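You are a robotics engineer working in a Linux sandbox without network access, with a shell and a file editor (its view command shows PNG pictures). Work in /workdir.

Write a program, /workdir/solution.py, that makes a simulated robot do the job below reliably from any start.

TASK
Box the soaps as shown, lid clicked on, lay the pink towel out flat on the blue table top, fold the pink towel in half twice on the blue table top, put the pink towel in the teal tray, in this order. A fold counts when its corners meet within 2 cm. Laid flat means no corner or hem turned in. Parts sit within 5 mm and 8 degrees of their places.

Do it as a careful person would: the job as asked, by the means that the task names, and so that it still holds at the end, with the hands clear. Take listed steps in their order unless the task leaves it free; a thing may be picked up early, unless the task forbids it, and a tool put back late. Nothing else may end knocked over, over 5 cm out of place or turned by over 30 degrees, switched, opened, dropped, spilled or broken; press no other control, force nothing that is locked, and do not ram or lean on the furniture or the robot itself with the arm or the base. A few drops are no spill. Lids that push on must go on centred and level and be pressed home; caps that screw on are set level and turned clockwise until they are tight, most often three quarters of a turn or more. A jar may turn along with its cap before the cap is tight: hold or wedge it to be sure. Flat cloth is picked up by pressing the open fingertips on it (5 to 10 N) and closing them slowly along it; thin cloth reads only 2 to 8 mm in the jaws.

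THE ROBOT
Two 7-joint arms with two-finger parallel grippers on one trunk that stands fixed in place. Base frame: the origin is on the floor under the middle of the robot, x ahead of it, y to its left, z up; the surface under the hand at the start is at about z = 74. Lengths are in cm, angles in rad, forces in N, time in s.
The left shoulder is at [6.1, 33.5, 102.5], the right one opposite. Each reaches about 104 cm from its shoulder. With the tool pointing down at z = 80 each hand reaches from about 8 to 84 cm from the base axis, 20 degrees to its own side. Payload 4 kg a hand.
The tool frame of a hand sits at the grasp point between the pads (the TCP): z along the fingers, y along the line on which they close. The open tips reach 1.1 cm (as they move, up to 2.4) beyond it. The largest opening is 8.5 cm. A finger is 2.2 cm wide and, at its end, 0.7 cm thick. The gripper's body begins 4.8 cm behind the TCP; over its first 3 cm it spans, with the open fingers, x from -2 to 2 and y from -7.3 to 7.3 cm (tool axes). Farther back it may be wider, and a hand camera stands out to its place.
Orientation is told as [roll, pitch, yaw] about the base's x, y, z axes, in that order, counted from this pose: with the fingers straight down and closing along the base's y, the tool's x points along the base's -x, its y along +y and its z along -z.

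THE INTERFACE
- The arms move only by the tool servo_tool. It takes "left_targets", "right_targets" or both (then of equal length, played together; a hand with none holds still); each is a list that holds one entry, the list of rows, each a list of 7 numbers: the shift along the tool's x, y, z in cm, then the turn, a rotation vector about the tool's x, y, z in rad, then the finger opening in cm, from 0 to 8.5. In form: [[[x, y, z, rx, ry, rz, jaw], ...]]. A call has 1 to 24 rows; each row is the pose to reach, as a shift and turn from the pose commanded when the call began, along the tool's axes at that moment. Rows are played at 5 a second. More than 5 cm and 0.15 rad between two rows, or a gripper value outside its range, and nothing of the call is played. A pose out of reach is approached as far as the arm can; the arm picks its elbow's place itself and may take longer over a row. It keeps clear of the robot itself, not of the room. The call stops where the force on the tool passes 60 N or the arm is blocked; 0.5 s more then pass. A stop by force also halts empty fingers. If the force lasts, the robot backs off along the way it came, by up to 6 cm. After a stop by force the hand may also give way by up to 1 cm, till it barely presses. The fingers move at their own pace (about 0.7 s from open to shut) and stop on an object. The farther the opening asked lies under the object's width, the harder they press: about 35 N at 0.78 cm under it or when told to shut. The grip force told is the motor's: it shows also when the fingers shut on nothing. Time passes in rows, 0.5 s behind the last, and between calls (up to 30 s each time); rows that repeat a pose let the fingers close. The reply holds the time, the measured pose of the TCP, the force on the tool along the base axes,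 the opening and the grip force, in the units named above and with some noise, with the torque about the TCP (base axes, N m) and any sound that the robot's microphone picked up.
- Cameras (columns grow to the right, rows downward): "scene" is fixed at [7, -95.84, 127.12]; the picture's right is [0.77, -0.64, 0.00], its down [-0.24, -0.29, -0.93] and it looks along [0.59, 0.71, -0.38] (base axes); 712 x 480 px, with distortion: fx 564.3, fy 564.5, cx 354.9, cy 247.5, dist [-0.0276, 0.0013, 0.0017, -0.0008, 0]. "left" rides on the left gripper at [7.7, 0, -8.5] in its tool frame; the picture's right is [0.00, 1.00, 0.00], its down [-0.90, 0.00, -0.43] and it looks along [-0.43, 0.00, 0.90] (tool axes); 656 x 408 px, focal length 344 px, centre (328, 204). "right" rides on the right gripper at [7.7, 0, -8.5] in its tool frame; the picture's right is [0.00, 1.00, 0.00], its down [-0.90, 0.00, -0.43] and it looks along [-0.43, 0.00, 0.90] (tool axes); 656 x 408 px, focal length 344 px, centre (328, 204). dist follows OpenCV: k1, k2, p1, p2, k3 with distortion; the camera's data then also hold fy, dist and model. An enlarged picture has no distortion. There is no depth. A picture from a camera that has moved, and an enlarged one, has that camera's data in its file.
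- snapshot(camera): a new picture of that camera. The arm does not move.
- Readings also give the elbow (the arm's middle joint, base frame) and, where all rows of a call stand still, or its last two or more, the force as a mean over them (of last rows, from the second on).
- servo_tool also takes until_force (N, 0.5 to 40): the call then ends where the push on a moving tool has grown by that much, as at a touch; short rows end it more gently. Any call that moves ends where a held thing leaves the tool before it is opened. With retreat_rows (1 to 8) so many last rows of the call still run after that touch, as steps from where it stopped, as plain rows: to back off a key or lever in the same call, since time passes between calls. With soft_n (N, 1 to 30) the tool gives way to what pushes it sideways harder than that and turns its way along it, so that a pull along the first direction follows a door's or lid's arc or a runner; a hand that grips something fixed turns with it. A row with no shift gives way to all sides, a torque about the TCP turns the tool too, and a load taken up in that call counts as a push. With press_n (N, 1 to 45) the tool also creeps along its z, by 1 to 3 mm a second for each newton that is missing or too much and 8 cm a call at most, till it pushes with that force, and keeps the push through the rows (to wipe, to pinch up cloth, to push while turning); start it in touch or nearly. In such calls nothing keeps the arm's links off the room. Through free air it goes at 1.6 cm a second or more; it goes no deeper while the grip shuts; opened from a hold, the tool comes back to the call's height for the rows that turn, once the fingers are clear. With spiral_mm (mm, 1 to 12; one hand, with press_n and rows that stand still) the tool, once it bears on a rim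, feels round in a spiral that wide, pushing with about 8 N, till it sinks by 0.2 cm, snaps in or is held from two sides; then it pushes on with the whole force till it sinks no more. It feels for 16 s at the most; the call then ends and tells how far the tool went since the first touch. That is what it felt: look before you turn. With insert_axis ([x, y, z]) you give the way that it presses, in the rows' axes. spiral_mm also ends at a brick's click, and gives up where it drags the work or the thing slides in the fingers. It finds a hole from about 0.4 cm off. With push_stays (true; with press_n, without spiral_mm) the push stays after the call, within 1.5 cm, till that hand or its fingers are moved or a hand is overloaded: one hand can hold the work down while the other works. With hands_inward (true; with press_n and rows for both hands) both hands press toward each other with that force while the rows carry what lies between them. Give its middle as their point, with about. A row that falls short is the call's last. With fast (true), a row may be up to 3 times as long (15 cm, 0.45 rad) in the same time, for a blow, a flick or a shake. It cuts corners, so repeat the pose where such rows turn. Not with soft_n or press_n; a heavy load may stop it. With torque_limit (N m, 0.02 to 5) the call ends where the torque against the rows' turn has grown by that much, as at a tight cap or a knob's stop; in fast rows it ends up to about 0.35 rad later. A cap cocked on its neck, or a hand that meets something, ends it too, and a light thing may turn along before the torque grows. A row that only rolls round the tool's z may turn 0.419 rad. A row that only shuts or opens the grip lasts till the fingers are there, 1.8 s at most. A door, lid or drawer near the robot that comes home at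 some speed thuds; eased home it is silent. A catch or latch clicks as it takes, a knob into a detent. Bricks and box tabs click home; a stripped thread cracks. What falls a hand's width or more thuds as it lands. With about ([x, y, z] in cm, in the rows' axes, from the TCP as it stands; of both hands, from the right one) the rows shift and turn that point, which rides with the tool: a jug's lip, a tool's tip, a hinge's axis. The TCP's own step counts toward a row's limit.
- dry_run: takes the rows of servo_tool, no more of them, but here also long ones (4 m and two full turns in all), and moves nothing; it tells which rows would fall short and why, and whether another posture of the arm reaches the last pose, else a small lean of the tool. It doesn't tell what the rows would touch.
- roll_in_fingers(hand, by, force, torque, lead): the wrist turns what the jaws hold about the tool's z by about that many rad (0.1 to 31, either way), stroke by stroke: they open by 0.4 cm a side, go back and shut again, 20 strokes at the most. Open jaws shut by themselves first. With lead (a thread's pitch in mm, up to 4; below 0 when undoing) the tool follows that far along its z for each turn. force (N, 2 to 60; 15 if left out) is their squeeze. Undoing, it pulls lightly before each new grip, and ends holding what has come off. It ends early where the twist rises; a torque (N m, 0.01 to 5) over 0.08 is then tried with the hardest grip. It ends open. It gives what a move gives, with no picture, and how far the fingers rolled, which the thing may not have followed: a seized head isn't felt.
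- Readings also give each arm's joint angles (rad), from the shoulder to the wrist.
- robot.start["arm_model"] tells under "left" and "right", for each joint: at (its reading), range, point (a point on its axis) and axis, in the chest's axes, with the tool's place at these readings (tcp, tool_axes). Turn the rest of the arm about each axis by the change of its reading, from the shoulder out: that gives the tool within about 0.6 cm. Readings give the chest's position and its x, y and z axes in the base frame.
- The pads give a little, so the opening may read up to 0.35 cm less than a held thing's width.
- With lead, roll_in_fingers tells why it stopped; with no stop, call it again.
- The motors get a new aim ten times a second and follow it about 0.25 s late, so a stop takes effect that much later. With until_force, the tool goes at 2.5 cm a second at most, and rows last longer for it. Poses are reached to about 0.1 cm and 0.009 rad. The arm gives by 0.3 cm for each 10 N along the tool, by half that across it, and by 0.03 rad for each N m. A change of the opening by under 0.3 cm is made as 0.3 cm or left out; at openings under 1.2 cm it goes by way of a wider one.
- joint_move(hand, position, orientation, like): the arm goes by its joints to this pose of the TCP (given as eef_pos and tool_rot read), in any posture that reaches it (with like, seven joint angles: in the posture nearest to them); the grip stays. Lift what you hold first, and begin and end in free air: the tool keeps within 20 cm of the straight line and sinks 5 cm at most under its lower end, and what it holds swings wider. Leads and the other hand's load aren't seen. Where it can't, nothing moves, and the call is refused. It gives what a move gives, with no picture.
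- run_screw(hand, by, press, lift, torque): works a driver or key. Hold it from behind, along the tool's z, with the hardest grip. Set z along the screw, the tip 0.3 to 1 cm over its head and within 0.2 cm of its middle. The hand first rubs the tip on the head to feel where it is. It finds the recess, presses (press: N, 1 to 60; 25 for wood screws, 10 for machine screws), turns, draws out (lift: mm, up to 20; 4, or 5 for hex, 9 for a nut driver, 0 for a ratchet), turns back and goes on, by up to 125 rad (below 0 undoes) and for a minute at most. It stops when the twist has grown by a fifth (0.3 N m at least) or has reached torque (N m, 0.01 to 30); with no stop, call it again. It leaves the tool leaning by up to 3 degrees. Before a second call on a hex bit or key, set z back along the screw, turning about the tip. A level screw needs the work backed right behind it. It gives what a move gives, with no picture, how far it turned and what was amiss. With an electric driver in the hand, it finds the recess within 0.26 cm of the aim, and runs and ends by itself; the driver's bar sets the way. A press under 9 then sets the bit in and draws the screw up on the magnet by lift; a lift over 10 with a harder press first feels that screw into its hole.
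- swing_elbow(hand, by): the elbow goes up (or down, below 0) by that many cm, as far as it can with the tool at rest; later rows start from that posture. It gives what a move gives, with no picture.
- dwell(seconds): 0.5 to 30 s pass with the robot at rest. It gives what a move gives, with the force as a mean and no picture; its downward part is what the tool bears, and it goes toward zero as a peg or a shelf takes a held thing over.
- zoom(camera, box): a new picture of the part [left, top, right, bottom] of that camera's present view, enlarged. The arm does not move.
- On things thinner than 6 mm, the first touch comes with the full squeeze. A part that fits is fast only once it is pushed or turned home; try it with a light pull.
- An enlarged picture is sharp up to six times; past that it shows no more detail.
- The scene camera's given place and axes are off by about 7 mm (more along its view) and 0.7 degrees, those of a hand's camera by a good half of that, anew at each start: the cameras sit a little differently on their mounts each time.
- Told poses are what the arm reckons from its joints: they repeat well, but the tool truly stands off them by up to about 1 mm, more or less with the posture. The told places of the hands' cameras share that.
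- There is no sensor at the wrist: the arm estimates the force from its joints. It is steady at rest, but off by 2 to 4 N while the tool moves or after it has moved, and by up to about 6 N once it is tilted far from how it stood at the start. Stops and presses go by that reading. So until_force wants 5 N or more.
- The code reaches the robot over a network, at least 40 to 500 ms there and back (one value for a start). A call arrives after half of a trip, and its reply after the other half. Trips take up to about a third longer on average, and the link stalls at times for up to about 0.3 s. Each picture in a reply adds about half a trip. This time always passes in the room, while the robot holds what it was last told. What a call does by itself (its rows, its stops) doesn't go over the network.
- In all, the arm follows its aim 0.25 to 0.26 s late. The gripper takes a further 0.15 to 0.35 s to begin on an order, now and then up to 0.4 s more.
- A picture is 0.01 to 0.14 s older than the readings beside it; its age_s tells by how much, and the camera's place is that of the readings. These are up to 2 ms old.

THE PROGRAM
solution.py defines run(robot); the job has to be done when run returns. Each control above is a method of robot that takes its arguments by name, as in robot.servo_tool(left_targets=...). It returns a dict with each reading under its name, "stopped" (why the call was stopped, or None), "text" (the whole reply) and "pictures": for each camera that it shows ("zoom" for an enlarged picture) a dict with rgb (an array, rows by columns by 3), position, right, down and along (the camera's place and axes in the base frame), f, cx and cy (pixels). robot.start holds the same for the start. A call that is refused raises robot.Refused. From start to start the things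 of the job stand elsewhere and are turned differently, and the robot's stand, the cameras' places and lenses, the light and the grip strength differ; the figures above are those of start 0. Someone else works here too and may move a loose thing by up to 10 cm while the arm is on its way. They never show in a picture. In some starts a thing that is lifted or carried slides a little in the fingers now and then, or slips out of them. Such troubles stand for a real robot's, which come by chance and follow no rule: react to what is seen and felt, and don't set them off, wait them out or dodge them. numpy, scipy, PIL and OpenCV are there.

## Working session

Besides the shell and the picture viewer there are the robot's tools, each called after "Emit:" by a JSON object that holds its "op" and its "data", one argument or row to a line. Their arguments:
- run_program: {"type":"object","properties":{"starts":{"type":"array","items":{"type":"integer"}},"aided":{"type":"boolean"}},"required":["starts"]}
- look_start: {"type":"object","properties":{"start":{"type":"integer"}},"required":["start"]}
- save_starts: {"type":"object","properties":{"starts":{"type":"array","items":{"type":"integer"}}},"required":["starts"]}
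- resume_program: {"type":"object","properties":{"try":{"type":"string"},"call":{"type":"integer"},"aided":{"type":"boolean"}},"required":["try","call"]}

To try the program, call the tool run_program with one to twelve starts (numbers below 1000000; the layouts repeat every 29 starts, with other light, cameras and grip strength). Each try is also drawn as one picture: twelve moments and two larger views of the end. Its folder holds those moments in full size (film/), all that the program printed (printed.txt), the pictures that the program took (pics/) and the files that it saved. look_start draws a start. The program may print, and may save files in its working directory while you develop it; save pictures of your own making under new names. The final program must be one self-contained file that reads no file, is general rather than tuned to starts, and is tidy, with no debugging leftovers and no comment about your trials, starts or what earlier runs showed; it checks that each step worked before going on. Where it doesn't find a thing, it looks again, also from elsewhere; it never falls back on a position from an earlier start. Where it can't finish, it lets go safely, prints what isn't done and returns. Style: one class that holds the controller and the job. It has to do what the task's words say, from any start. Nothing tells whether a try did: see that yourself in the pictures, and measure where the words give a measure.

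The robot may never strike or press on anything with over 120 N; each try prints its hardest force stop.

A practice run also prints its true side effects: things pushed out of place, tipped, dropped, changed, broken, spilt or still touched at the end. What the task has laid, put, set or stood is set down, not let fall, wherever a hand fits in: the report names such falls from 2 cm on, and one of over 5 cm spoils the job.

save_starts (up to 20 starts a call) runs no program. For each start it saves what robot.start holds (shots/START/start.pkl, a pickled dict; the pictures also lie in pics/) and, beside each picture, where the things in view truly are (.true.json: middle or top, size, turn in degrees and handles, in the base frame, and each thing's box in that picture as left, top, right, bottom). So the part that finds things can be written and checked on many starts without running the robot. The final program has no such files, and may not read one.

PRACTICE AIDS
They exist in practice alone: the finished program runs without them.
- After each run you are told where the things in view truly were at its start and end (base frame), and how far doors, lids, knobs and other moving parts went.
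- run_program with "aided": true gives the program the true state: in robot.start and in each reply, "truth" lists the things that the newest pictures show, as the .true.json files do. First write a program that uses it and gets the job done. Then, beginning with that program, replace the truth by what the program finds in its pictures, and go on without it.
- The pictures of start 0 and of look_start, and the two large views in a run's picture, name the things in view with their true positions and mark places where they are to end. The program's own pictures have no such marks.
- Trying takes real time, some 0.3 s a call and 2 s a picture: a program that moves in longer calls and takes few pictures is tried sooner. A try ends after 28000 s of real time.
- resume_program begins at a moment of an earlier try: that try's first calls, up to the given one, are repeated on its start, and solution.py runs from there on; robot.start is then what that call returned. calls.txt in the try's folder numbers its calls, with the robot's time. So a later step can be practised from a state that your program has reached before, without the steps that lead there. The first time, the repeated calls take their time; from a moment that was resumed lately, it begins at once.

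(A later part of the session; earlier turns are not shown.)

```bash
cd /workdir; cat src/c_motion.py src/d_vision.py
```

```text
class SoapAndTowelJob:
    def __init__(self, robot):
        self.robot = robot
        self.reading = dict(robot.start)
        self.jaw = {hand: OPEN for hand in HANDS}
        chest = np.array(robot.start["chest position"])
        self.cast, self.stalk = {}, {}
        self.mount = {hand: np.zeros(6) for hand in HANDS}
        self.sounds = ""
        self.table = self.leaflet = self.dish = self.tray = None
        self.loose, self.seated = [], []
        self.held = self.grip = self.grip_seen = self.view = self.lane = None
        self.cloth = np.zeros((0, 2))
        self.shoulder = {hand: chest + [6.1, 33.3 * SIDE[hand], 0] for hand in HANDS}

    # ------------------------------------------------------------------ arms

    def call(self, control, **arguments):
        reply = getattr(self.robot, control)(**arguments)
        self.reading.update(reply)
        return reply

    def position(self, hand):
        return np.array(self.reading[hand + "_eef_pos"], float)

    def axes(self, hand):
        return Rotation.from_euler("xyz", self.reading[hand + "_tool_rot"]).as_matrix() @ POINTING_DOWN

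    def tool(self, hand):
        return frame(self.position(hand), self.axes(hand))

    def width(self, hand):
        return self.reading[hand + "_gripper_width"]

    def easy_yaw(self, hand, point):
        """The yaw that leaves the last joint in the middle of its range."""
        return PI + bearing(np.asarray(point[:2]) - self.shoulder[hand][:2])

    def pose(self, hand):
        position, (yaw, lean) = self.position(hand), yaw_and_lean(self.axes(hand))
        wound = self.easy_yaw(hand, position) - SIDE[hand] * self.reading[hand + "_joint angles"][6]
        return np.array([*position, nearest(yaw, wound), *lean, self.jaw[hand]])

    def reaches(self, hand, point, lean=UPRIGHT):
        wrist = np.asarray(point) - WRIST * tool_axes(0, lean)[:, 2]
        return np.linalg.norm(wrist - self.shoulder[hand]) <= REACH

    def lean_to_reach(self, hand, point):
        """The least outward lean with which the hand gets there."""
        outward = unit((np.asarray(point) - self.shoulder[hand])[:2])
        return next((outward * lean for lean in np.arange(0, 0.9, 0.05) if self.reaches(hand, point, outward * lean)),
                    outward * 0.9)

    def move(self, ways, pace=4.0, rows=1, rest=0, **options):
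        """Leads the hands through their waypoints together; tells whether they got to the end.

        A waypoint may give "at" or "by", "yaw", "lean" and "jaw"; the rest stays as it is.
        """
        stops = {hand: [self.pose(hand)] for hand in ways}
        for hand, way in ways.items():
            for waypoint in way:
                pose = stops[hand][-1].copy()
                pose[:3] = waypoint.get("at", pose[:3] + waypoint.get("by", 0.0))
                if "yaw" in waypoint:
                    pose[3] = nearest(waypoint["yaw"], self.easy_yaw(hand, pose))
                pose[4:6] = waypoint.get("lean", pose[4:6])
                pose[6] = self.jaw[hand] = float(np.clip(waypoint.get("jaw", pose[6]), 0, OPEN))
                stops[hand].append(pose)
        stops = np.array(list(stops.values()))
        track = []
        for start, end in zip(stops.swapaxes(0, 1), stops.swapaxes(0, 1)[1:]):
            change = end - start
            shift = np.linalg.norm(change[:, :3], axis=1).max()
            twist = (abs(change[:, 3]) + np.linalg.norm(change[:, 4:6], axis=1)).max()
            count = max(rows, math.ceil(shift / pace), math.ceil(twist / 0.13))
            track += [start + change * k / count for k in range(1, count + 1)]
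        track += [track[-1]] * rest
        for first in range(0, len(track), 24):
            targets = {hand + "_targets": [[self.row(hand, poses[k]) for poses in track[first:first + 24]]]
                       for k, hand in enumerate(ways)}
            reply = self.call("servo_tool", **targets, **options)
            self.sounds += str(reply.get("heard") or "")
            if reply["stopped"] or any("out of reach" in key for key in reply):
                return False
        return True

    def row(self, hand, pose):
        back = self.axes(hand).T
        twist = Rotation.from_matrix(back @ tool_axes(pose[3], pose[4:6])).as_rotvec()
        shift = back @ (pose[:3] - self.position(hand))
        return [float(value) for value in (*shift, *twist, np.clip(pose[6], 0, OPEN))]

    def go(self, hand, *way, **options):
        return self.move({hand: way}, **options)

    def settle_posture(self, hand, point, yaw=PI, lean=UPRIGHT):
        """Goes to a pose high in free air by the joints, into the posture with the elbow on top."""
        pan = self.easy_yaw(hand, point) - PI
        roll = nearest(yaw, pan + PI) - pan - PI
        like = [-SIDE[hand] * pan, 0.3, 0.0, 1.7, 0.0, 1.1, -SIDE[hand] * roll]
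        orientation = Rotation.from_matrix(tool_axes(yaw, lean) @ POINTING_DOWN).as_euler("xyz")
        try:
            self.call("joint_move", hand=hand, position=[float(value) for value in point],
                      orientation=orientation.tolist(), like=[float(value) for value in like])
        except self.robot.Refused:
            self.go(hand, dict(at=point, yaw=yaw, lean=lean))

    def is_wound_up(self, hand):
        angles = self.reading[hand + "_joint angles"]
        return abs(angles[2]) > 1.5 or abs(angles[4]) > 1.7

    def rise(self, hand, height):
        if self.position(hand)[2] < height - 0.3:
            point = [*self.position(hand)[:2], height]
            lean = self.pose(hand)[4:6]
            self.go(hand, dict(at=point, lean=lean if self.reaches(hand, point, lean) else self.lean_to_reach(hand, point)))

    def stand_by(self, hand):
        """Takes the empty hand out of the way, to its own side."""
        self.rise(hand, 86)
        point = [46, 38 * SIDE[hand], 99]
        self.travel(hand, point, PI, jaw=OPEN)
        if self.is_wound_up(hand):
            self.settle_posture(hand, point)

    # ------------------------------------------------------------------ room to move

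    def room(self, points, besides=(), cloth=True):
        """From these points to the nearest thing on the table."""
        points = np.asarray(points, float)
        slope = math.atan2(*LEAFLET_HULL[2, ::2])
        card = self.leaflet @ nudge([0, 0, 0, 0, slope, 0]) @ nudge([6, 0, 14.9, 0, 0, 0])
        gaps = [box_distance(card, [6, 21, 14.9], points)]
        for thing in self.loose + [self.dish, self.tray]:
            if thing is not None and not any(thing is other for other in (self.held, *besides)):
                size = KINDS[thing.kind].size + [0, 0, 1.2 * (thing.kind == "dish")]
                gaps.append(box_distance(thing.frame @ nudge([0, 0, size[2] / 2, 0, 0, 0]), size / 2, points))
        if cloth and len(self.cloth):
            across = np.linalg.norm(points[:, None, :2] - self.cloth, axis=2).min(axis=1)
            gaps.append(np.hypot(across, np.maximum(points[:, 2] - TABLE - 4.5, 0)) - 0.6)
        return np.min(gaps, axis=0)

    def hand_room(self, point, yaw, lean, jaw, **ignored):
        balls = np.vstack([HAND_BALLS, np.pad(np.concatenate(fingers(jaw)), ((0, 0), (0, 1)))])
        tool = frame(point, tool_axes(yaw, lean))
        return (self.room(carry(tool, balls[:, :3]), **ignored) - balls[:, 3]).min()

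    def travel(self, hand, point, yaw, lean=UPRIGHT, jaw=None, besides=(), **options):
        """Goes to a pose by the first of a few ways that keeps the hand clear."""
        start = self.pose(hand)
        goal = np.array([*point, nearest(yaw, self.easy_yaw(hand, point)), *lean, start[6] if jaw is None else jaw])
        inward = [-12, 0, 0, 0, 0, 0, 0]
        ways = [[goal], [np.r_[goal[:3], start[3], goal[4:]], goal], [np.r_[start[:3], goal[3], start[4:]], goal],
                [start + inward, goal], [goal + inward, goal], [start + inward, goal + inward, goal]]

        def room(way):
            poses = np.concatenate([np.linspace(a, b, 9)[1:] for a, b in zip([start] + way, way)])
            return min([self.hand_room(pose[:3], pose[3], pose[4:6], pose[6], besides=besides, cloth=False)
                        for pose in poses[:-1]] + [1.5])

        way = ways[0] if room(ways[0]) >= 1.5 else max(ways, key=room)
        return self.go(hand, *[dict(at=pose[:3], yaw=pose[3], lean=pose[4:6], jaw=pose[6]) for pose in way], **options)

    def overlook(self, hand, point, height=104.0, lean=0.42):
        """A view from above, with this point on the table in the part that the fingers leave free."""
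        place = [min(point[0] - (0.27 + lean - 0.42) * (height - 63), self.table.near + 26), point[1], height]
        self.rise(hand, 86)
        self.travel(hand, place, PI, (lean, 0), OPEN)
        return self.look(hand)

    # ------------------------------------------------------------------ pictures

    def look(self, hand):
        return self.develop(hand, self.call("snapshot", camera=hand)["pictures"][hand])

    def develop(self, hand, picture):
        """A view: the picture, balanced on the table's colour, with a mask for each colour."""
        rgb = picture["rgb"].astype(np.float32) + 3
        smooth = cv2.GaussianBlur(rgb, (0, 0), 0.9)
        tint = np.log(smooth / smooth[..., 1:2])
        blueness = tint[..., 2] - tint[..., 0]
        table = (blueness > 0.15) & (tint[..., 2] > -0.4 * tint[..., 0] - 0.02) & (tint[..., 0] < -0.04)
        table &= smooth[..., 1] > 45
        axes = np.array([picture[way] for way in ("right", "down", "along")]).T
        if hand not in self.cast:
            self.cast[hand] = np.median(tint[table], axis=0) - TABLE_TINT
            self.stalk[hand] = (picture["position"] - self.position(hand)) @ axes
        tint -= self.cast[hand]
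        hue = (np.degrees(np.arctan2(tint[..., 2], tint[..., 0])) + 30) % 360 - 30
        strength = np.hypot(tint[..., 0], tint[..., 2])
        masks = {colour: (hue > low) & (hue <= high) & (strength > 0.12) & (smooth.max(axis=2) > 21)
                 for colour, (low, high) in HUES.items()}
        level = np.median(smooth[..., 1][masks["blue"]]) if masks["blue"].sum() > 3000 else 100.0
        share, light = (cv2.blur(masks["blue"] * value, (91, 91)) for value in (np.float32(1), smooth[..., 1]))
        shaded = 1.15 * (light + 0.02 * level) / (share + 0.02)
        masks["white"] = (strength <= 0.12) & (smooth[..., 1] > np.minimum(1.05 * level, shaded))
        view = Record(hand=hand, rgb=rgb * np.exp(-self.cast[hand]).astype(np.float32) / level, masks=masks,
                      told=frame(self.position(hand) + axes @ self.stalk[hand], axes),
                      focal=picture["f"], centre=np.array([picture["cx"], picture["cy"]]),
                      hidden=np.zeros(rgb.shape[:2], np.uint8))
        for piece in fingers(self.width(hand)):
            self.hide(view, carry(self.tool(hand), piece), 0.3)
        view.bare = view.hidden.copy()
        if self.leaflet is not None:
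            self.hide(view, carry(self.leaflet, LEAFLET_HULL), 0.5)
        return view

    def hide(self, view, points, margin):
        """Marks the hull of these points as a part of the view that tells nothing."""
        points = (points[:, None] + margin * np.vstack([np.eye(3), -np.eye(3)])).reshape(-1, 3)
        pixels = np.clip(self.project(view, points), -9000, 9000).astype(np.int32)
        cv2.fillConvexPoly(view.hidden, cv2.convexHull(pixels), 1)

    def camera(self, view):
        return view.told @ nudge(self.mount[view.hand])

    def project(self, view, points):
        camera = self.camera(view)
        seen = (np.asarray(points, float) - camera[:3, 3]) @ camera[:3, :3]
        return view.centre + view.focal * seen[..., :2] / np.maximum(seen[..., 2:], 0.5)

    def unproject(self, view, pixels, height):
        camera = self.camera(view)
        slopes = (np.asarray(pixels, float) - view.centre) / view.focal
        rays = np.concatenate([slopes, np.ones_like(slopes[..., :1])], axis=-1) @ camera[:3, :3].T
        return camera[:3, 3] + rays * (height - camera[2, 3]) / rays[..., 2:]

    @staticmethod
    def sample(image, pixels, outside=0.0):
        pixels = pixels.astype(np.float32)
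        return cv2.remap(image.astype(np.float32), pixels[..., 0], pixels[..., 1], cv2.INTER_LINEAR,
                         borderValue=outside)

    @staticmethod
    def cells(low, high, height):
        x, y = np.meshgrid(np.arange(low[0], high[0], CELL), np.arange(low[1], high[1], CELL), indexing="ij")
        return np.stack([x, y, np.full_like(x, height)], axis=-1)

    def vote(self, views, colours, cells):
        """For each cell: 1 where the views show one of these colours, -1 where another, 0 where none sees it."""
        total, count = 0.0, 0.0
        for view in views:
            pixels = self.project(view, cells)
            seen = self.sample(view.hidden, pixels, 1.0) < 0.5
            mask = sum((view.masks[colour] for colour in colours), np.zeros(view.hidden.shape, bool))
            total = total + seen * (2 * self.sample(mask, pixels) - 1)
            count = count + seen
        return total / np.maximum(count, 1)

    # ------------------------------------------------------------------ rigid things

    def outline(self, view, thing, reach):
        """Points on the thing's expected outline, and where the picture has that edge near them."""
        model = KINDS[thing.kind]
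        hulls = []
        for piece in model.pieces:
            pixels = self.project(view, carry(thing.frame, piece)).astype(np.float32)
            order = cv2.convexHull(pixels, returnPoints=False)[:, 0]
            hulls.append((piece[order], pixels[order]))
        points, normals = [np.zeros((0, 3))], [np.zeros((0, 2))]
        for corners, pixels in hulls:
            for k in range(len(corners)):
                side = pixels[k] - pixels[k - 1]
                count = min(int(np.linalg.norm(side) / 4), 60)
                shares = (np.arange(count)[:, None] + 0.5) / max(count, 1)
                points.append(corners[k - 1] + shares * (corners[k] - corners[k - 1]))
                normals.append(np.tile(-leftward(unit(side)), (count, 1)))
        points, normals = np.concatenate(points), np.concatenate(normals)
        pixels = self.project(view, carry(thing.frame, points))
        outer = [all(cv2.pointPolygonTest(hull, tuple(map(float, pixel)), False) < 0 for _, hull in hulls)
                 for pixel in pixels + 1.5 * normals]
        points, normals, pixels = points[outer], normals[outer], pixels[outer]
        if not len(points):
            return Record(points=points, normals=normals, pixels=pixels, visible=0, total=1)
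        steps = np.arange(-reach - 3, reach + 3.1, 0.5)
        probes = pixels[:, None] + steps[None, :, None] * normals[:, None]
        inside = self.sample(view.masks[model.colour] | view.masks[SHADED.get(model.colour, model.colour)], probes) > 0.5
        hidden = self.sample(view.hidden, probes, 1.0) > 0.2
        leaves = inside[:, :-5] & ~(inside | hidden)[:, 1:-4] & ~(inside | hidden)[:, 5:]
        leaves[:, :5] = False
        last = leaves.shape[1] - 1 - np.argmax(leaves[:, ::-1], axis=1)
        colours, each = self.sample(view.rgb, probes), np.arange(len(probes))
        inner, outer = (colours[each[:, None], np.clip(last[:, None] + span, 0, len(steps) - 1)].mean(axis=1)
                        for span in (np.arange(-6, -2), np.arange(3, 7)))
        # Shadows change the background's brightness, so that part of the contrast counts less.
        shade = ((inner - outer) * outer).sum(axis=1) / np.maximum((outer ** 2).sum(axis=1), 1e-6)
        contrast = inner - outer * (1 + 0.8 * shade[:, None])
        drop = np.maximum(-np.diff((colours * contrast[:, None]).sum(axis=2), axis=1), 0) ** 2
        drop *= abs(np.arange(drop.shape[1]) - last[:, None]) <= 4
        offsets = (drop * (steps[:-1] + 0.25)).sum(axis=1) / np.maximum(drop.sum(axis=1), 1e-14)
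        found = leaves.any(axis=1)
        return Record(points=points[found], normals=normals[found], total=len(points),
                      pixels=(pixels + offsets[:, None] * normals)[found],
                      visible=int((found | ~hidden[:, len(steps) // 2]).sum()))

    def fit(self, views, things, slack=ON_TABLE, reaches=(10, 5, 3, 2), tolerance=1.0, calibrate=None):
        """Moves the things, and if asked that hand's camera mount, till their outlines lie on the edges.

        Each thing is told which share of its visible outline matches, and which share is visible.
        """
        free = slack > 0
        starts = [thing.frame.copy() for thing in things]
        spread = np.concatenate([np.tile(slack[free], len(things)), MOUNT_SLACK if calibrate else []])
        guess = np.zeros(len(spread))
        if calibrate:
            guess[-6:] = self.mount[calibrate] / MOUNT_SLACK

        def misfit(values):
            changes = values * spread
            for k, thing in enumerate(things):
                change = np.zeros(6)
                change[free] = changes[k * free.sum():(k + 1) * free.sum()]
                thing.frame = starts[k] @ nudge(change)
            if calibrate:
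                self.mount[calibrate] = changes[-6:]
            gaps = [((self.project(view, carry(thing.frame, edge.points)) - edge.pixels) * edge.normals).sum(axis=1)
                    for view, thing, edge in edges]
            return np.concatenate(gaps + [values])

        def soften(squares):
            scale = np.full(len(squares), (reach / 4) ** 2)
            scale[len(squares) - len(spread):] = 1e4
            ratio = 1 + squares / scale
            return np.array([scale * np.log(ratio), 1 / ratio, np.zeros_like(ratio)])

        for reach in reaches:
            edges = [(view, thing, self.outline(view, thing, reach)) for view in views for thing in things]
            guess = least_squares(misfit, guess, loss=soften, max_nfev=12, xtol=1e-3).x
            misfit(guess)
        for thing in things:
            scales = [view.focal / np.linalg.norm((view.told - thing.frame)[:3, 3]) for view in views]
            own = [self.outline(view, thing, tolerance + 0.07 * scale) for view, scale in zip(views, scales)]
            visible = sum(edge.visible for edge in own)
            thing.match = sum(len(edge.points) for edge in own) / max(visible, 1)
            thing.visible = visible / sum(edge.total for edge in own)

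    def spot(self, views, name, count, around=None):
        """Up to so many things of this kind, on the whole table or around a point, the clearest first."""
        model = KINDS[name]
        low, high = (self.table.near - 3, self.table.right), (self.table.near + 64, self.table.left + 3)
        if around is not None:
            low, high = np.maximum(low, around[:2] - 28), np.minimum(high, around[:2] + 28)
        cells = self.cells(low, high, TABLE + (0.5 if name == "grid" else 0.6 * model.size[2]))
        colours = ("yellow", "white", "green") if name == "dish" else (model.colour,)
        votes = self.vote(views, colours, cells).astype(np.float32)
        if name == "grid":
            votes = cv2.morphologyEx(votes, cv2.MORPH_CLOSE, np.ones((5, 5)))
        span = int((np.hypot(*model.size[:2]) / 2 + 1.5) / CELL)
        offsets = np.mgrid[-span:span + 1, -span:span + 1].transpose(1, 2, 0) * CELL
        yaws, scores = np.arange(0, PI, PI / 24), []
        for yaw in yaws:
            beyond = (abs(offsets @ turn(0, 0, yaw)[:2, :2]) - model.size[:2] / 2).max(axis=-1)
            core, ring = beyond < 0, (beyond > 0.3) & (beyond < 1.3)
            pattern = (core / core.sum() - 0.7 * ring / ring.sum()).astype(np.float32)
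            scores.append(cv2.filter2D(votes, -1, pattern, borderType=cv2.BORDER_CONSTANT))
        best, turned, things = np.max(scores, axis=0), np.argmax(scores, axis=0), []
        for _ in range(count + 3):
            peak = np.unravel_index(np.argmax(best), best.shape)
            if best[peak] < 0.55 or len(things) == count:
                break
            thing = Record(kind=name, frame=lying(cells[peak], yaws[turned[peak]]))
            best[(abs(carry(np.linalg.inv(thing.frame), cells)[..., :2]) < model.size[:2] / 2 + 1.5).all(axis=-1)] = 0
            rivals = [thing] + [Record(kind=name, frame=thing.frame @ nudge([0, 0, 0, 0, 0, PI / 2]))] * (name == "tray")
            for rival in rivals:
                self.fit(views, [rival], reaches=(24, 14, 8, 5) if name == "tray" else (14, 8, 5), tolerance=3.5)
            thing = max(rivals, key=lambda rival: rival.match)
            if thing.match > 0.4 and (name not in ("dish", "lid") or self.dish_or_lid(views, thing) == name):
                things.append(thing)
        return things

    def dish_or_lid(self, views, thing):
        """From above, the dish shows the lines of its rim, while the lid is smooth."""
        across, along = np.meshgrid(np.linspace(-2.45, 2.45, 50), np.linspace(-5, 5, 30))
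        top = np.stack([along, across, np.full_like(along, KINDS[thing.kind].size[2])], axis=-1)
        steps = []
        for view in views:
            pixels = self.project(view, carry(thing.frame, top))
            rows = (self.sample(view.hidden, pixels, 1.0) < 0.5).all(axis=1)
            if rows.sum() >= 10:
                profile = np.log(self.sample(view.rgb[..., 1], pixels[rows])).mean(axis=0)
                steps.append(abs(profile[4:] - 2 * profile[2:-2] + profile[:-4]).max())
        return None if not steps else "dish" if np.percentile(steps, 30) > 0.12 else "lid"
```

```bash
cd /workdir; cat src/b2_shapes.py src/e_survey.py src/g_towel_eye.py
```

```text
def frame(position, axes):
    matrix = np.eye(4)
    matrix[:3, :3], matrix[:3, 3] = axes, position
    return matrix


def lying(point, yaw, height=TABLE):
    """The frame of a thing that stands level, with its foot at this height."""
    return frame([point[0], point[1], height], turn(0, 0, yaw))


def shifted(matrix, step):
    return frame([step[0], step[1], 0], np.eye(3)) @ matrix


def raised(matrix, height):
    return frame([*matrix[:2, 3], height], matrix[:3, :3])


def nudge(change):
    return frame(change[:3], turn(*change[3:]))


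def carry(matrix, points):
    return np.asarray(points, float) @ matrix[:3, :3].T + matrix[:3, 3]


def yaw_of(matrix):
    return bearing(matrix[:2, 0])


def box_distance(box, half, points):
    """From these points to the box with this middle frame; below zero inside it."""
    beyond = abs(carry(np.linalg.inv(box), points)) - half
    return np.linalg.norm(np.maximum(beyond, 0), axis=-1) + np.minimum(beyond.max(axis=-1), 0)


def block(length, width, foot, top, radius=0.0, upright_edges_only=False):
    """Points whose hull is a box with rounded edges."""
    rounding = radius * np.array([1, 1, not upright_edges_only])
    half = np.array([length, width, top - foot]) / 2 - rounding
    bulges = np.array([unit(way) for way in itertools.product((0, 1), repeat=3) if any(way)]) * rounding
    points = [np.array(signs) * (half + bulges) for signs in itertools.product((-1, 1), repeat=3)]
    return np.unique(np.concatenate(points) + [0, 0, (foot + top) / 2], axis=0)


def tip_length(jaw):
    """How far the fingertips reach beyond the TCP at this opening."""
    return 2.4 - 1.3 * (max(jaw, 0.0) / OPEN) ** 2.3


def fingers(jaw):
    """The pads and the links behind them, as convex pieces in the tool's frame."""
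    face, tip = jaw / 2, tip_length(jaw)
    pad = [(1.1, face, tip), (1.1, face + 0.7, tip), (1.1, face, tip - 3.8), (1.1, face + 1.1, tip - 3.8)]
    link = [(1.4, face, tip - 3.5), (1.4, face + 1.4, tip - 3.5), (1.9, face, tip - 4.8),
            (1.4, face + 3.1, tip - 4.8), (1.4, 6.9, -7.0), (1.9, 1.0, -7.0)]
    return [np.concatenate([np.array(piece) * [front, side, 1] for front in (-1, 1)])
            for piece in (pad, link) for side in (-1, 1)]


def kind(colour, size, *pieces):
    return Record(colour=colour, size=np.array(size), pieces=pieces)


KINDS = {
    "dish": kind("yellow", (14.4, 5.8, 2.2), block(14.4, 5.8, 0, 1.2, 0.05), block(13.7, 5.12, 1.2, 2.2)),
    "lid": kind("yellow", (14.4, 5.8, 2.8), block(14.4, 5.8, 0, 2.8, 0.2)),
    "box": kind("yellow", (14.4, 5.8, 4.0), block(14.4, 5.8, 0, 4.0, 0.2)),
    "grid": kind("white", (13.0, 4.4, 2.8), block(13.0, 4.2, 0.35, 0.5), block(0.3, 4.4, 0.5, 2.8)),
    "soap": kind("green", (5.8, 4.1, 2.5), block(5.75, 4.05, 0, 2.5, 0.55)),
    "tray": kind("teal", (22.0, 26.0, 3.5), block(21.9, 25.9, 0, 3.5, 1.7, True)),
}
# The leaflet's frame is in the middle of its foot, with x to the back: the card's corners, then its base's.
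LEAFLET_HULL = np.array([[x, y, z] for x, z in ((0, 0), (13.5, 26.5), (19.3, 0)) for y in (-21.0, 21.0)])

# The hand behind its fingers, as balls in the tool's frame: x, y, z, radius.
HAND_BALLS = np.array([[0, 0, -10, 4.2], [0, 0, -15, 4.7], [0, 0, -21, 4.7], [0, 0, -28, 5.2], [8.3, 0, -9.7, 2.3],
                       [6, 2.8, -16, 2.4], [6, -2.8, -16, 2.4], [-5, 0, -10.5, 2.4]])
# How each part is held: the tool's yaw on it, the fingertips' height over its foot, its width there, and the
# openings to come at it, to hold it and to let it go.
GRIPS = {
    "grid": Record(yaw=PI / 2, tips=1.2, width=0.3, wide=3.0, tight=0.0, loose=2.0),
    "soap": Record(yaw=0.0, tips=0.9, width=4.05, wide=6.4, tight=3.2, loose=5.2),
    "lid": Record(yaw=0.0, tips=1.0, width=5.75, wide=8.2, tight=5.0, loose=7.6),
    "box": Record(yaw=0.0, tips=1.8, width=5.75, wide=8.2, tight=5.0, loose=7.6),
}
# Where the parts' feet sit in the dish's frame.
GRID_SEAT, SOAP_SEATS, LID_SEAT = (0, 0, 0.4), ((3.3, 0, 0.9), (-3.3, 0, 0.9)), (0, 0, 1.2)
TOWEL = (37.5, 29.2)
HOVER = 83.5        # of the TCP, for a close look
CARRY = 4.1         # of a carried part's foot over the table

# Hues (degrees) of log(red / green), log(blue / green), once the table top has TABLE_TINT.
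TABLE_TINT = np.array([-0.18, 0.0, 0.16])
HUES = {"pink": (-15, 70), "blue": (105, 162), "teal": (162, 203), "green": (203, 257), "yellow": (257, 320)}
SHADED = {"yellow": "green", "green": "teal"}    # upright sides take on the table's blue
CELL = 0.25                                 # of the maps that pictures are turned into
ON_TABLE = np.array([3, 3, 0, 0, 0, 0.5])   # how far a fit may shift and turn a thing, in its own axes
ASKEW = np.array([2, 2, 1.5, 0.2, 0.2, 0.3])
MOUNT_SLACK = np.array([0.4, 0.4, 0.4, 0.007, 0.007, 0.007])

    # ------------------------------------------------------------------ survey

    def survey(self):
        """Finds everything on the table, and from the same views how the cameras truly sit on the hands."""
        stations = [((37, 24, 104), PI, 0.42), ((50, 29, 102), 1.5 * PI, 0), ((50, 21, 102), 0.5 * PI, 0),
                    ((60, 24, 107), PI, 0.55)]
        views = {hand: [] for hand in HANDS}
        self.leaflet = None
        for number, ((x, y, z), yaw, lean) in enumerate(stations):
            ways = {hand: [dict(at=[x, y * SIDE[hand], z], yaw=yaw * SIDE[hand], lean=(lean, 0), jaw=OPEN)]
                    for hand in HANDS}
            if number == 0:
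                for hand in HANDS:
                    self.settle_posture(hand, [44, 26 * SIDE[hand], 104])
            self.move(ways)
            for hand in HANDS:
                views[hand].append(self.look(hand))
        self.study(views["left"], views["right"])

    def study(self, left, right):
        self.find_table(left + right)
        far = [left[-1], right[-1]]
        self.find_leaflet(far)
        for view in left + right:
            self.hide(view, carry(self.leaflet, LEAFLET_HULL), 0.8)
        self.find_parts(left)
        trays = self.spot(right, "tray", 1)
        if self.dish is None or not trays:
            raise RuntimeError("the soap dish or the tray is not to be seen")
        self.tray = trays[0]
        self.fit(left, self.loose + [self.dish], reaches=(14, 10, 6, 3, 2), calibrate="left")
        self.fit(right, trays, reaches=(14, 10, 6, 3, 2), calibrate="right")
        self.find_table(left + right)
        self.find_leaflet(far)
        self.map_cloth(left + right)

    def find_table(self, views):
        cells = self.cells((15, -85), (70, 85), TABLE)
        top = largest(ndimage.binary_opening(self.vote(views, ["blue", "teal", "pink", "yellow", "green"], cells) > 0.2, iterations=2))
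        if not top.any():
            raise RuntimeError("the blue table top is not to be seen")
        x, y = np.where(top, cells[..., 0], np.nan), np.where(top, cells[..., 1], np.nan)
        rows, columns = top.any(axis=1), top.any(axis=0)
        self.table = Record(near=np.percentile(np.nanmin(x[:, columns], axis=0), 30),
                            left=np.percentile(np.nanmax(y[rows], axis=1), 70),
                            right=np.percentile(np.nanmin(y[rows], axis=1), 30))

    def find_leaflet(self, views):
        """Its foot is the long straight front of the largest white patch."""
        views = [Record(**dict(vars(view), hidden=view.bare)) for view in views]
        cells = self.cells((self.table.near + 20, self.table.right), (self.table.near + 60, self.table.left), TABLE)
        paper = largest(ndimage.binary_opening(self.vote(views, ["white", "yellow", "green"], cells) > -0.1, iterations=2)
                        & (self.vote(views, [], cells) < 0))
        first, columns = paper.argmax(axis=0), np.arange(paper.shape[1])
        margin = ndimage.binary_dilation(self.vote(views, ["white"], cells) > -0.1, iterations=1)
        front = cells[first, columns, :2][paper.any(axis=0) & margin[first, columns]]
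        if len(front) < 60:
            raise RuntimeError("the leaflet is not to be seen")
        lines = [(yaw, abs((front - point) @ heading(yaw)) < 0.6)
                 for yaw in np.arange(-0.6, 0.6, 0.015) for point in front[::8]]
        yaw, on_line = max(lines, key=lambda line: line[1].sum())
        self.leaflet = lying(front[on_line][[0, -1]].mean(axis=0), yaw)

    def check_leaflet(self):
        """The leaflet may have been moved, and it is the one tall thing that the hands come near."""
        self.find_leaflet([self.overlook("left", (self.table.near + 38, max(self.leaflet[1, 3], 0) + 4), 107, 0.55)])

    def find_parts(self, views):
        """Notes the dish and the parts that do not sit in it."""
        self.dish = next(iter(self.spot(views, "dish", 1)), self.dish)
        parts = [part for name, count in (("grid", 1), ("soap", 2), ("lid", 1)) for part in self.spot(views, name, count)]
        self.loose = [part for part in parts if self.dish is None or not any(
            part.kind == name and np.linalg.norm(carry(self.dish.frame, seat)[:2] - part.frame[:2, 3]) < 2
            for name, seat in self.seated)]

    def map_cloth(self, views):
        cells = self.cells((self.table.near, self.table.right), (self.table.near + 55, self.table.left), TABLE + 1.5)[::4, ::4]
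        self.cloth = cells[self.vote(views, ["pink"], cells) > 0.1, :2]

    def views_round(self):
        return [self.overlook("left", (self.table.near + 14, 28)), self.overlook("left", (self.table.near + 42, 22), 107, 0.55)]

    def look_round(self):
        """Looks for the parts anew, from above."""
        self.keeping_ends(self.find_parts, self.views_round())

    # ------------------------------------------------------------------ seeing the towel

    def see_towel(self, height=TABLE + 0.5):
        """The towel's outline at this height, from as many views as it takes to see all of it."""
        cells = self.cells((self.table.near - 4, -60), (self.table.near + 52, self.table.left), height)
        search = [(self.table.near + 18, y) for y in (0, 25, -18)]
        views, target = [], self.cloth.mean(axis=0) if len(self.cloth) else search[0]
        for _ in range(5):
            views.append(self.overlook("left", (target[0] + 3, max(target[1], -15)), 115))
            towel = self.trace_towel(views, cells)
            if towel is not None and towel.unseen is None:
                break
            target = search[len(views) % 3] if towel is None else towel.unseen
        if towel is None:
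            raise RuntimeError("the towel is not to be seen")
        self.cloth = towel.area
        return towel

    def trace_towel(self, views, cells):
        """The outline (anticlockwise, CELL apart), how sharply it turns, and where stripes end on it."""
        pink = ndimage.binary_opening(self.vote(views, ["pink"], cells) > 0)
        mask = cv2.morphologyEx(pink.astype(np.uint8), cv2.MORPH_CLOSE, np.ones((9, 9))) > 0
        mask = ndimage.binary_fill_holes(largest(mask & (self.vote(views, ["blue", "teal"], cells) <= 0)))
        if mask.sum() * CELL ** 2 < 60:
            return None
        cut = ndimage.binary_dilation(mask, iterations=2) & (self.vote(views, [], cells) == 0)
        border = max(cv2.findContours(mask.astype(np.uint8), cv2.RETR_EXTERNAL, cv2.CHAIN_APPROX_NONE)[0], key=len)
        border = ndimage.gaussian_filter1d(cells[border[::-1, 0, 1], border[::-1, 0, 0], :2], 1.0, axis=0, mode="wrap")
        border = border if cv2.contourArea(border.astype(np.float32), True) > 0 else border[::-1]
        run = np.r_[0, np.cumsum(np.linalg.norm(np.diff(border, axis=0), axis=1))]
        outline = np.stack([np.interp(np.arange(0, run[-1], CELL), run, part) for part in border.T], axis=1)
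        before, after = outline - np.roll(outline, 9, axis=0), np.roll(outline, -9, axis=0) - outline
        bend = nearest(bearing(after.T) - bearing(before.T), 0)
        inward = heading(bearing(before.T) + (bend + PI) / 2).T
        outline -= inward * CELL / 2
        probes = np.pad(outline[:, None] + inward[:, None] * np.array([[0.7], [1.1], [1.5]]), ((0, 0), (0, 0), (0, 1)),
                        constant_values=cells[0, 0, 2])
        redness = np.max([np.where(self.sample(view.hidden, pixels, 1.0) < 0.5,
                                   self.sample(np.log(view.rgb[..., 0] / view.rgb[..., 1]), pixels), -1)
                          for view in views for pixels in [self.project(view, probes)]], axis=0).mean(axis=1)
        pale, count = ndimage.label(ndimage.uniform_filter1d(redness, 3) < 0.6 * np.median(redness))
        return Record(outline=outline, bend=bend, inward=inward, area=cells[::4, ::4][mask[::4, ::4], :2],
                      stripes=[int(np.flatnonzero(pale == k + 1).mean()) for k in range(count)],
                      unseen=cells[cut, :2].mean(axis=0) if cut.sum() > 4 else None, views=views)

    @staticmethod
    def long_hems(towel):
        """Pairs of outline points half a long hem either side of a stripe's end, the likeliest corners first."""
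        pairs, count = [], len(towel.outline)
        walk = np.arange(int(0.3 * TOWEL[0] / CELL), int(0.62 * TOWEL[0] / CELL))
        for stripe in towel.stripes:
            ends, score = [], 0.0
            for way in (-1, 1):
                places = (stripe + way * walk) % count
                passed = np.maximum.accumulate(np.maximum(np.roll(towel.bend, way * 12)[places] - 0.9, 0))
                worth = np.minimum(towel.bend[places], 1.6) - ((walk * CELL - 0.48 * TOWEL[0]) / 3.5) ** 2 - 0.5 * passed
                near = abs(walk - walk[worth.argmax()]) <= 4
                ends.append(places[near][towel.bend[places[near]].argmax()])
                score += worth.max()
            pairs.append(Record(ends=ends, score=score))
        return sorted(pairs, key=lambda pair: -pair.score)

    @staticmethod
    def quadrangle(towel):
        """The outline as four sides between its corners: near left, near right, far right, far left.

        Each corner lies where the last stretches of its two hems meet; gaps tell how much cloth is missing there.
        """
        outline, count = towel.outline, len(towel.outline)
        box = cv2.boxPoints(cv2.minAreaRect(outline.astype(np.float32))).astype(float)
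        box = box[np.argsort((bearing((box - box.mean(axis=0)).T) - PI / 2) % (2 * PI))]
        tips = [int(np.argmax(outline @ (unit(box[k] - box[k - 1]) + unit(box[k] - box[k - 3])))) for k in range(4)]
        corners, stray = [], 0.0
        for tip, following in zip(tips, tips[1:] + tips[:1]):
            hems = [outline[(tip + way * np.arange(4, 22)) % count] for way in (-1, 1)]
            normals = np.array([np.linalg.svd(hem - hem.mean(axis=0))[2][1] for hem in hems])
            offsets = [normal @ hem.mean(axis=0) for normal, hem in zip(normals, hems)]
            corner = np.linalg.lstsq(normals, offsets, rcond=None)[0]
            corners.append(corner if np.linalg.norm(corner - outline[tip]) < 1.5 else outline[tip])
            side = np.roll(outline, -tip, axis=0)[:(following - tip) % count + 1] - outline[tip]
            stray = max(stray, abs(side @ leftward(unit(side[-1]))).max())
        corners = np.array(corners)
        return Record(corners=corners, gaps=np.linalg.norm(corners - outline[tips], axis=1), stray=stray,
                      bends=towel.bend[tips], sides=np.linalg.norm(np.roll(corners, -1, axis=0) - corners, axis=1))
```

```bash
cd /workdir; cat src/h_towel.py src/i_fold.py; cat mk.sh lg.sh dev/run_towel.py dev/s_b.py dev/s_fold.py; ls dev
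```

```text
    # ------------------------------------------------------------------ handling cloth

    def pinch(self, bites, force, height):
        """Presses the open fingertips on the cloth and shuts them; tells whether every hand has some.

        A bite has the hand's yaw and lean, and where the TCP is with the fingers open and with them shut.
        """
        for hand, bite in bites.items():
            self.rise(hand, 86)
            self.travel(hand, [*bite.open, 86], bite.yaw, bite.lean, bite.jaw)
        self.move({hand: [dict(at=[*bite.open, height])] for hand, bite in bites.items()}, pace=1.5, until_force=12)
        self.move({hand: [{}] for hand in bites}, rows=12, press_n=force)
        for rows in (int(min(bite.jaw for bite in bites.values()) / 0.37), 5, 5):
            if self.move({hand: [dict(at=[*bite.shut, self.position(hand)[2] + 0.1], jaw=0)] for hand, bite in bites.items()},
                         rows=rows, rest=2, press_n=force):
                break
        self.move({hand: [dict(by=[0, 0, 1.5])] for hand in bites}, rows=2, rest=1)
        if self.hold_cloth(bites):
            return True
        self.release(bites)
        return False

    def hold_cloth(self, hands):
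        return all(self.width(hand) > 0.12 for hand in hands)

    def lead(self, ways, **options):
        """Moves hands that hold cloth, waypoint by waypoint; tells whether they still hold it."""
        for _ in range(3):
            if self.move(ways, **options) or not self.hold_cloth(ways):
                break
            ways = {hand: way[-1:] for hand, way in ways.items()}
        return self.hold_cloth(ways)

    def release(self, hands, jaw=4.0):
        self.move({hand: [dict(jaw=jaw)] for hand in hands}, rows=4)
        self.move({hand: [dict(by=[0, 0, 2]), dict(by=[0, 0, 7])] for hand in hands}, pace=2)

    def corner_bite(self, hand, towel, end, facing):
        """A bite across a corner. The hand is later to turn the corner's middle line to this bearing."""
        point, inward = towel.outline[end], towel.inward[end]
        swing = nearest(bearing(inward) - facing, 0)
        easy = self.easy_yaw(hand, point)
        flip = min((0, PI), key=lambda flip: max(abs(nearest(facing + flip, easy) + swing - easy), 2.2))
        middle = point + 1.6 * inward
        return Record(open=middle, shut=middle, yaw=facing + flip + swing, lean=self.lean_to_reach(hand, [*middle, 86]),
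                      flip=flip, jaw=5.5)

    # ------------------------------------------------------------------ laying the towel out

    def make_room(self):
        """Chooses the towel's place, clear of the tray, and takes the box out of it."""
        self.find_tray()
        self.stand_by("right")
        self.check_leaflet()
        self.lane = max(-2.0, self.footprint(self.tray, self.tray.frame)[:, 1].max() + 7 + TOWEL[0] / 2)
        self.park_box()

    def find_tray(self):
        views = [self.overlook("right", self.tray.frame[:2, 3])]
        for y in (-45, -25):
            if self.refit(views[-1], self.tray):
                return
            views.append(self.overlook("right", (self.table.near + 22, y), 112))
        for tray in self.spot(views, "tray", 1):
            self.tray = tray
            return
        raise RuntimeError("the tray is not to be seen")

    def far_line(self):
        """Where the far hem is to lie: the near one on the table, and room for the hands before the leaflet."""
        foot = carry(self.leaflet, np.linspace(*LEAFLET_HULL[:2], 15))
        front = foot[abs(foot[:, 1] - self.lane) < TOWEL[0] / 2 + 4, 0].min(initial=200)
        return self.table.near + np.clip(front - 2.8 - self.table.near, 30.3, 33.5)

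    def spread_towel(self):
        """Lays the towel out by two corners and smooths it, over and over till it is flat; gives its corners."""
        tugs = 0
        for _ in range(14):
            towel = self.see_towel()
            shape = self.quadrangle(towel)
            if tugs and self.is_spread(shape, 1.0):
                return shape.corners
            if tugs < 2 and self.is_spread(shape, 3.2):
                self.smooth_out(shape.corners)
                tugs += 1
            else:
                ends = self.long_hems(towel)[0].ends
                ends = sorted(ends, key=lambda end: -towel.outline[end, 1])
                bites = {hand: self.corner_bite(hand, towel, end, -SIDE[hand] * PI / 2)
                         for hand, end in zip(HANDS, ends)}
                if self.pinch(bites, 7, TABLE + 5.5):
                    self.lay_out(bites)
                tugs = 0
            self.stand_by("right")
        raise RuntimeError("the towel does not lie flat")

    @staticmethod
    def is_spread(shape, slack):
        """Whether the outline has the towel's size and four whole corners."""
        return (abs(shape.sides - np.tile(TOWEL, 2) - 0.3).max() < slack and shape.gaps.max() < 0.6 + slack / 5
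                and shape.stray < 1 + slack / 2)

    def lay_out(self, bites):
        """Hangs the stretched towel over the table's edge and draws it up onto the top."""
        def both(*stations):
            return {hand: [dict(at=[self.table.near + x, self.lane + SIDE[hand] * half, z], lean=(lean, 0),
                                yaw=bite.flip - SIDE[hand] * (PI / 2 + ease)) for x, z, lean, ease in stations]
                    for hand, bite in bites.items()}

        half = min(np.linalg.norm(self.position("left") - self.position("right")), 30) / 2
        half = max(half, 13)
        self.lead({hand: [dict(by=[0, 0, 12], lean=self.lean_to_reach(hand, self.position(hand) + [0, 0, 12]))] for hand in HANDS})
        self.lead(both((16, 111, 0.2, 0)))
        slack = None
        while half < 23.5 and self.hold_cloth(HANDS):
            half += 0.7
            self.lead(both((16, 111, 0.2, 0)), rest=2)
            pull = (self.reading["right_force"][1] - self.reading["left_force"][1]) / 2
            slack = pull if slack is None else min(slack, pull)
            if pull > min(slack + 2.5, 5):
                break
        half -= 0.3
        reach = self.far_line() - self.table.near - 3.5
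        self.lead(both((-2, 110, 0, 0)), pace=2.5)
        self.lead(both((-2, 92, 0, 0), (5, 86, 0, 0), (15, 80, 0, 0), (24, 78, 0, 0.3), (reach, 77.2, 0, PI / 4)), pace=2.5)
        self.move({hand: [{}] for hand in HANDS}, rows=5, press_n=5)
        self.move({hand: [dict(jaw=6)] for hand in HANDS}, rows=12, press_n=5)
        self.release(HANDS, 6)
        self.cloth = np.array([[self.far_line() - TOWEL[1] / 2, self.lane]])

    def smooth_out(self, corners):
        """Draws the far corners outward under the shut fingertips, which pulls ridges flat."""
        strokes = {}
        for hand, k in zip(HANDS, (3, 2)):
            outward = unit(unit(corners[k] - corners[k - 1]) + unit(corners[k] - corners[k - 3]))
            self.travel(hand, [*corners[k] - 1.8 * outward, 86], -SIDE[hand] * PI / 2, jaw=0)
            strokes[hand] = [dict(by=[np.clip(self.far_line() - corners[k, 0], 0.8, 6), 1.8 * SIDE[hand], 0])]
        self.move({hand: [dict(at=[*self.position(hand)[:2], TABLE + 3.6])] for hand in HANDS}, pace=2)
        self.move({hand: [{}] for hand in HANDS}, rows=8, press_n=4)
        self.move(strokes, pace=0.4, press_n=4)
        self.move({hand: [dict(by=[0, 0, 6])] for hand in HANDS}, pace=2)

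    # ------------------------------------------------------------------ folding

    @staticmethod
    def hem_bite(point, inward, yaw, depth, lean):
        """A bite on a hem: the inner finger stays at this depth while the outer one scoops the hem up against it."""
        anchor, jaw = point + depth * inward, depth + 2.2
        open_, shut = (anchor - inward * (tip_length(gap) * math.sin(lean) + gap / 2 * math.cos(lean)) for gap in (jaw, 0.5))
        return Record(open=open_, shut=shut, jaw=jaw, lean=inward * lean, inward=inward,
                      yaw=nearest(bearing(inward) + PI / 2, yaw, PI))

    def fold_over(self, bites, goals, rise, landing, v):
        """Carries the pinched hem over in an arc, lets it go there and strokes it out flat."""
        arcs = {hand: [dict(at=[*bite.shut + (goals[hand] - bite.shut) * share, landing + rise * math.sin(PI * share)],
                            lean=bite.lean * (1 - share)) for share in np.linspace(0, 1, 9)[1:]]
                for hand, bite in bites.items()}
        V['peek']('pinched')
        if self.lead(arcs, pace=2):
            V['peek']('over')
            self.move({hand: [dict(jaw=v['open'])] for hand in bites}, rows=4, rest=2)
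            V['peek']('open')
            self.move({hand: [dict(by=[0, 0, v['up']]), dict(by=[*v['sweep'] * bite.inward, v['up2']])] for hand, bite in bites.items()}, pace=1.5)
        self.release(bites)

    def fold_forward(self, corners):
        """Lays the far hem on the near one."""
        along, v = unit(corners[1] - corners[0]), V['f1']
        bites, goals = {}, {}
        for hand, far, near in zip(HANDS, corners[[3, 2]], corners[:2]):
            inward = unit(near - far)
            aside = 1.6 * SIDE[hand] * leftward(inward)
            bites[hand] = self.hem_bite(far + aside, inward, -SIDE[hand] * PI / 2, v['d'], v['lean'])
            goals[hand] = near + aside - v['d'] * inward + V['shear'] * along
        held = self.pinch(bites, v['f'], TABLE + 4.5)
        if held:
            self.fold_over(bites, goals, 9, TABLE + 3.7, v)
        self.stand_by("right")
        return held

    def fold_sideways(self, corners):
        """Lays the left end on the right one."""
        start, end, v = corners[[0, 3]].mean(axis=0), corners[1:3].mean(axis=0), V['f2']
        inward = unit(end - start)
        bites = {"left": self.hem_bite(start, inward, PI, v['d'], v['lean'])}
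        if self.pinch(bites, v['f'], TABLE + 5.2):
            self.fold_over(bites, {"left": end - (v['d'] + v['short']) * inward}, 12, TABLE + 4.8, v)
            return True
#!/bin/bash
# mk.sh [dev files...]   (no args: final plain build)
cd /workdir
if [ -z "$1" ]; then cat src/*.py > solution.py; else cat src/*.py dev/proxy.py "$@" > solution.py; fi
python3 dev/lint.py && wc -l solution.py
#!/bin/bash
# lg.sh run [grep -v pattern]
for d in /workdir/runs/$1*; do echo "== $d"; grep -v "see_towel\|fold_\|smooth_\|DUMP\|settle_post\|put_in_tray\|lay_out\|spread_towel\|${2:-zzzz}" $d/log.txt | sed 's/, /,/g; s/quadrangle towel -> //; s/corners=//; s/ F\[[^]]*\]//g' | cut -c1-${W:-200}; done
def dump(j,P,name):
    _pk.dump({k:v for k,v in vars(j).items() if k not in('robot','view') and not callable(v)},open(name+'.pkl','wb')); log('DUMP',name,'call',P.n)
START=int(_os.getcwd().split('start')[-1].split('/')[0]) if 'start' in _os.getcwd() else -1
RUN=int(_os.path.basename(_os.getcwd())[:3]) if _os.path.basename(_os.getcwd())[:3].isdigit() else -1
def rel(P):
    C=np.array(P.T['pink towel'][0]['own_corners']); d=np.linalg.norm(C[:,None,:2]-C[:,:2],axis=2); return 'maxgap %.2f rel %s'%(d.max(),str(np.round(C[:,:2]-C[C[:,2].argmin(),:2],1).tolist()).replace(' ',''))
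def resume(j,P):
    import glob
    runs,name=open('/workdir/tmp/resume.txt').read().split()
    f=[g for r in runs.split(',') for g in glob.glob('/workdir/runs/%s_start%d/%s.pkl'%(r,START,name))][0]
    vars(j).update(_pk.load(open(f,'rb'))); P.R.update({k:v for k,v in j.reading.items() if k not in('pictures','truth','text','arm_model')}); log('resumed',f,_os.getcwd(),_time.strftime('%T')); return name
def peek(j,P,tag):
    P.snapshot(camera='scene'); log('   peek',tag,true_towel(P))
def run(robot):
    import traceback
    t0=_time.time(); P=Proxy(robot)
    robot.start.setdefault('chest position',[0,0,102.48]); j=SoapAndTowelJob(P)
    def hands(): return ' '.join('%s %s w%.2f F%s'%(h[0],np.round(j.pose(h)[:4],1).tolist(),j.width(h),j.reading[h+'_force']) for h in HANDS).replace(', ',',')
    def after(n):
        if n=='make_room': return 'lane %.1f near %.1f far %.1f '%(j.lane,j.table.near,j.far_line())+true_parts(P)
        if n=='see_towel': return '\n      '+true_towel(P)
        if n in('pinch','lead','release'): return hands()
    trace(j,P,'settle_posture install slide look_round park_box make_room fold_forward fold_sideways put_in_tray see_towel quadrangle pinch smooth_out lay_out spread_towel'.split(),after)
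    try:
        stage=resume(j,P) if robot.start.get('t',1)>0 else None
        STAGES(j,P,stage)
    except Exception: log(traceback.format_exc()); print(traceback.format_exc()[-200:])
    log('END',_time.strftime('%T'),P.t,_time.time()-t0)
def S(d,lean,f=8,open=5,up=0.6,sweep=3,up2=2,short=1.35): return dict(locals())
V=[dict(f1=S(2.3,.1),f2=S(2.8,.2)),dict(f1=S(2.8,.15),f2=S(3.3,.25,12)),dict(f1=S(2.3,.25),f2=S(2.8,.35,12)),dict(f1=S(3.8,.1,8,3.5,1.2,6,.5),f2=S(4.3,.15,10,3.5,1.2,6,.5))][START//29%4]
V['shear']=0.9
TV=[(3.5,.3,10,7.3),(3.0,.5,18,7.3),(3.0,.5,18,3),(4,.45,15,4),(2.5,.6,15,4)]
def C(P): return np.array(P.T['pink towel'][0]['own_corners'])
def STAGES(j,P,stage):
    V['peek']=lambda tag: peek(j,P,tag)
    j.survey(); j.stand_by('right'); j.lane=-3; dump(j,P,'boxed')
    f=j.see_towel; n=[0]
    def g(*a):
        n[0]+=1
        if n[0]>14: raise RuntimeError('enough')
        return f(*a)
    j.see_towel=g
    c=j.spread_towel(); dump(j,P,'flat')
    for k in range(3):
        if j.fold_forward(c): break
        c=j.quadrangle(j.see_towel()).corners
    for k in range(3):
        c=j.quadrangle(j.see_towel(75.1)).corners; dump(j,P,'half')
        if j.fold_sideways(c): break
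    for k in range(4):
        c=j.quadrangle(j.see_towel(75.6)).corners; log('QUARTER',rel(P)); dump(j,P,'quarter%d'%k)
        if np.ptp(C(P)[:,:2],axis=0).max()>6: break
        d,lean,f_,off=tv=TV[(k+START//29)%5]; log('TRANSFER',tv)
        e=unit(c[2]-c[1]); u=leftward(e); b={'right':j.hem_bite(c[1]+off*e,u,PI,d,lean)}
        j.stand_by('left')
        if j.pinch(b,f_,TABLE+6.2):
            peek(j,P,'pinched'); p=b['right'].shut
            j.lead({'right':[dict(by=[*3*u,8]),dict(by=[*4*u,13],lean=UPRIGHT)]},pace=2); peek(j,P,'hang')
            j.lead({'right':[dict(at=[*p+u*a,z],lean=u*l) for a,z,l in ((15,98,0),(13,92,0),(6,85,lean/2),(0,79,lean))]},pace=2); peek(j,P,'laid')
            j.go('right',dict(jaw=5),rows=4,rest=2); j.go('right',dict(by=[*-1.5*u,2]),dict(by=[0,0,7]),pace=1.5)
        j.stand_by('right')
    c=j.quadrangle(j.see_towel(75.6)).corners; log('QUARTER',rel(P))
    p=c[1]+2.5*unit(c[3]-c[1]); j.travel('left',[*p,86],PI,jaw=0); j.go('left',dict(at=[*p,80]),pace=2); j.go('left',{},rows=12,press_n=3); peek(j,P,'press')
    j.go('left',dict(by=[0,-2,0]),pace=0.4,press_n=3); j.go('left',dict(by=[0,0,6])); peek(j,P,'tugged')
V=dict(shear=0.9,short=5.85)
def STAGES(j,P,stage):
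    V['peek']=lambda tag: peek(j,P,tag)
    if stage is None:
        j.survey(); j.stand_by('right'); j.box_soaps(); j.make_room(); dump(j,P,'boxed')
    if stage in (None,'boxed'):
        j.corners=j.spread_towel(); dump(j,P,'flat')
    j.fold_forward(j.corners)
    c=j.quadrangle(j.see_towel(75.1)).corners; dump(j,P,'half')
    j.fold_sideways(c)
    c=j.quadrangle(j.see_towel(75.6)).corners; log(rel(P)); dump(j,P,'quarter')
    j.put_in_tray(c)
    j.overlook('right',j.tray.frame[:2,3],104); log(true_towel(P),rel(P)); print(rel(P))
base0.py
cal.py
colstat.py
fn0.py
lint.py
off.py
proxy.py
qc.py
run_mount.py
run_soap.py
run_towel.py
s_a.py
s_b.py
s_fold.py
s_spread.py
tv.py
util.py
```

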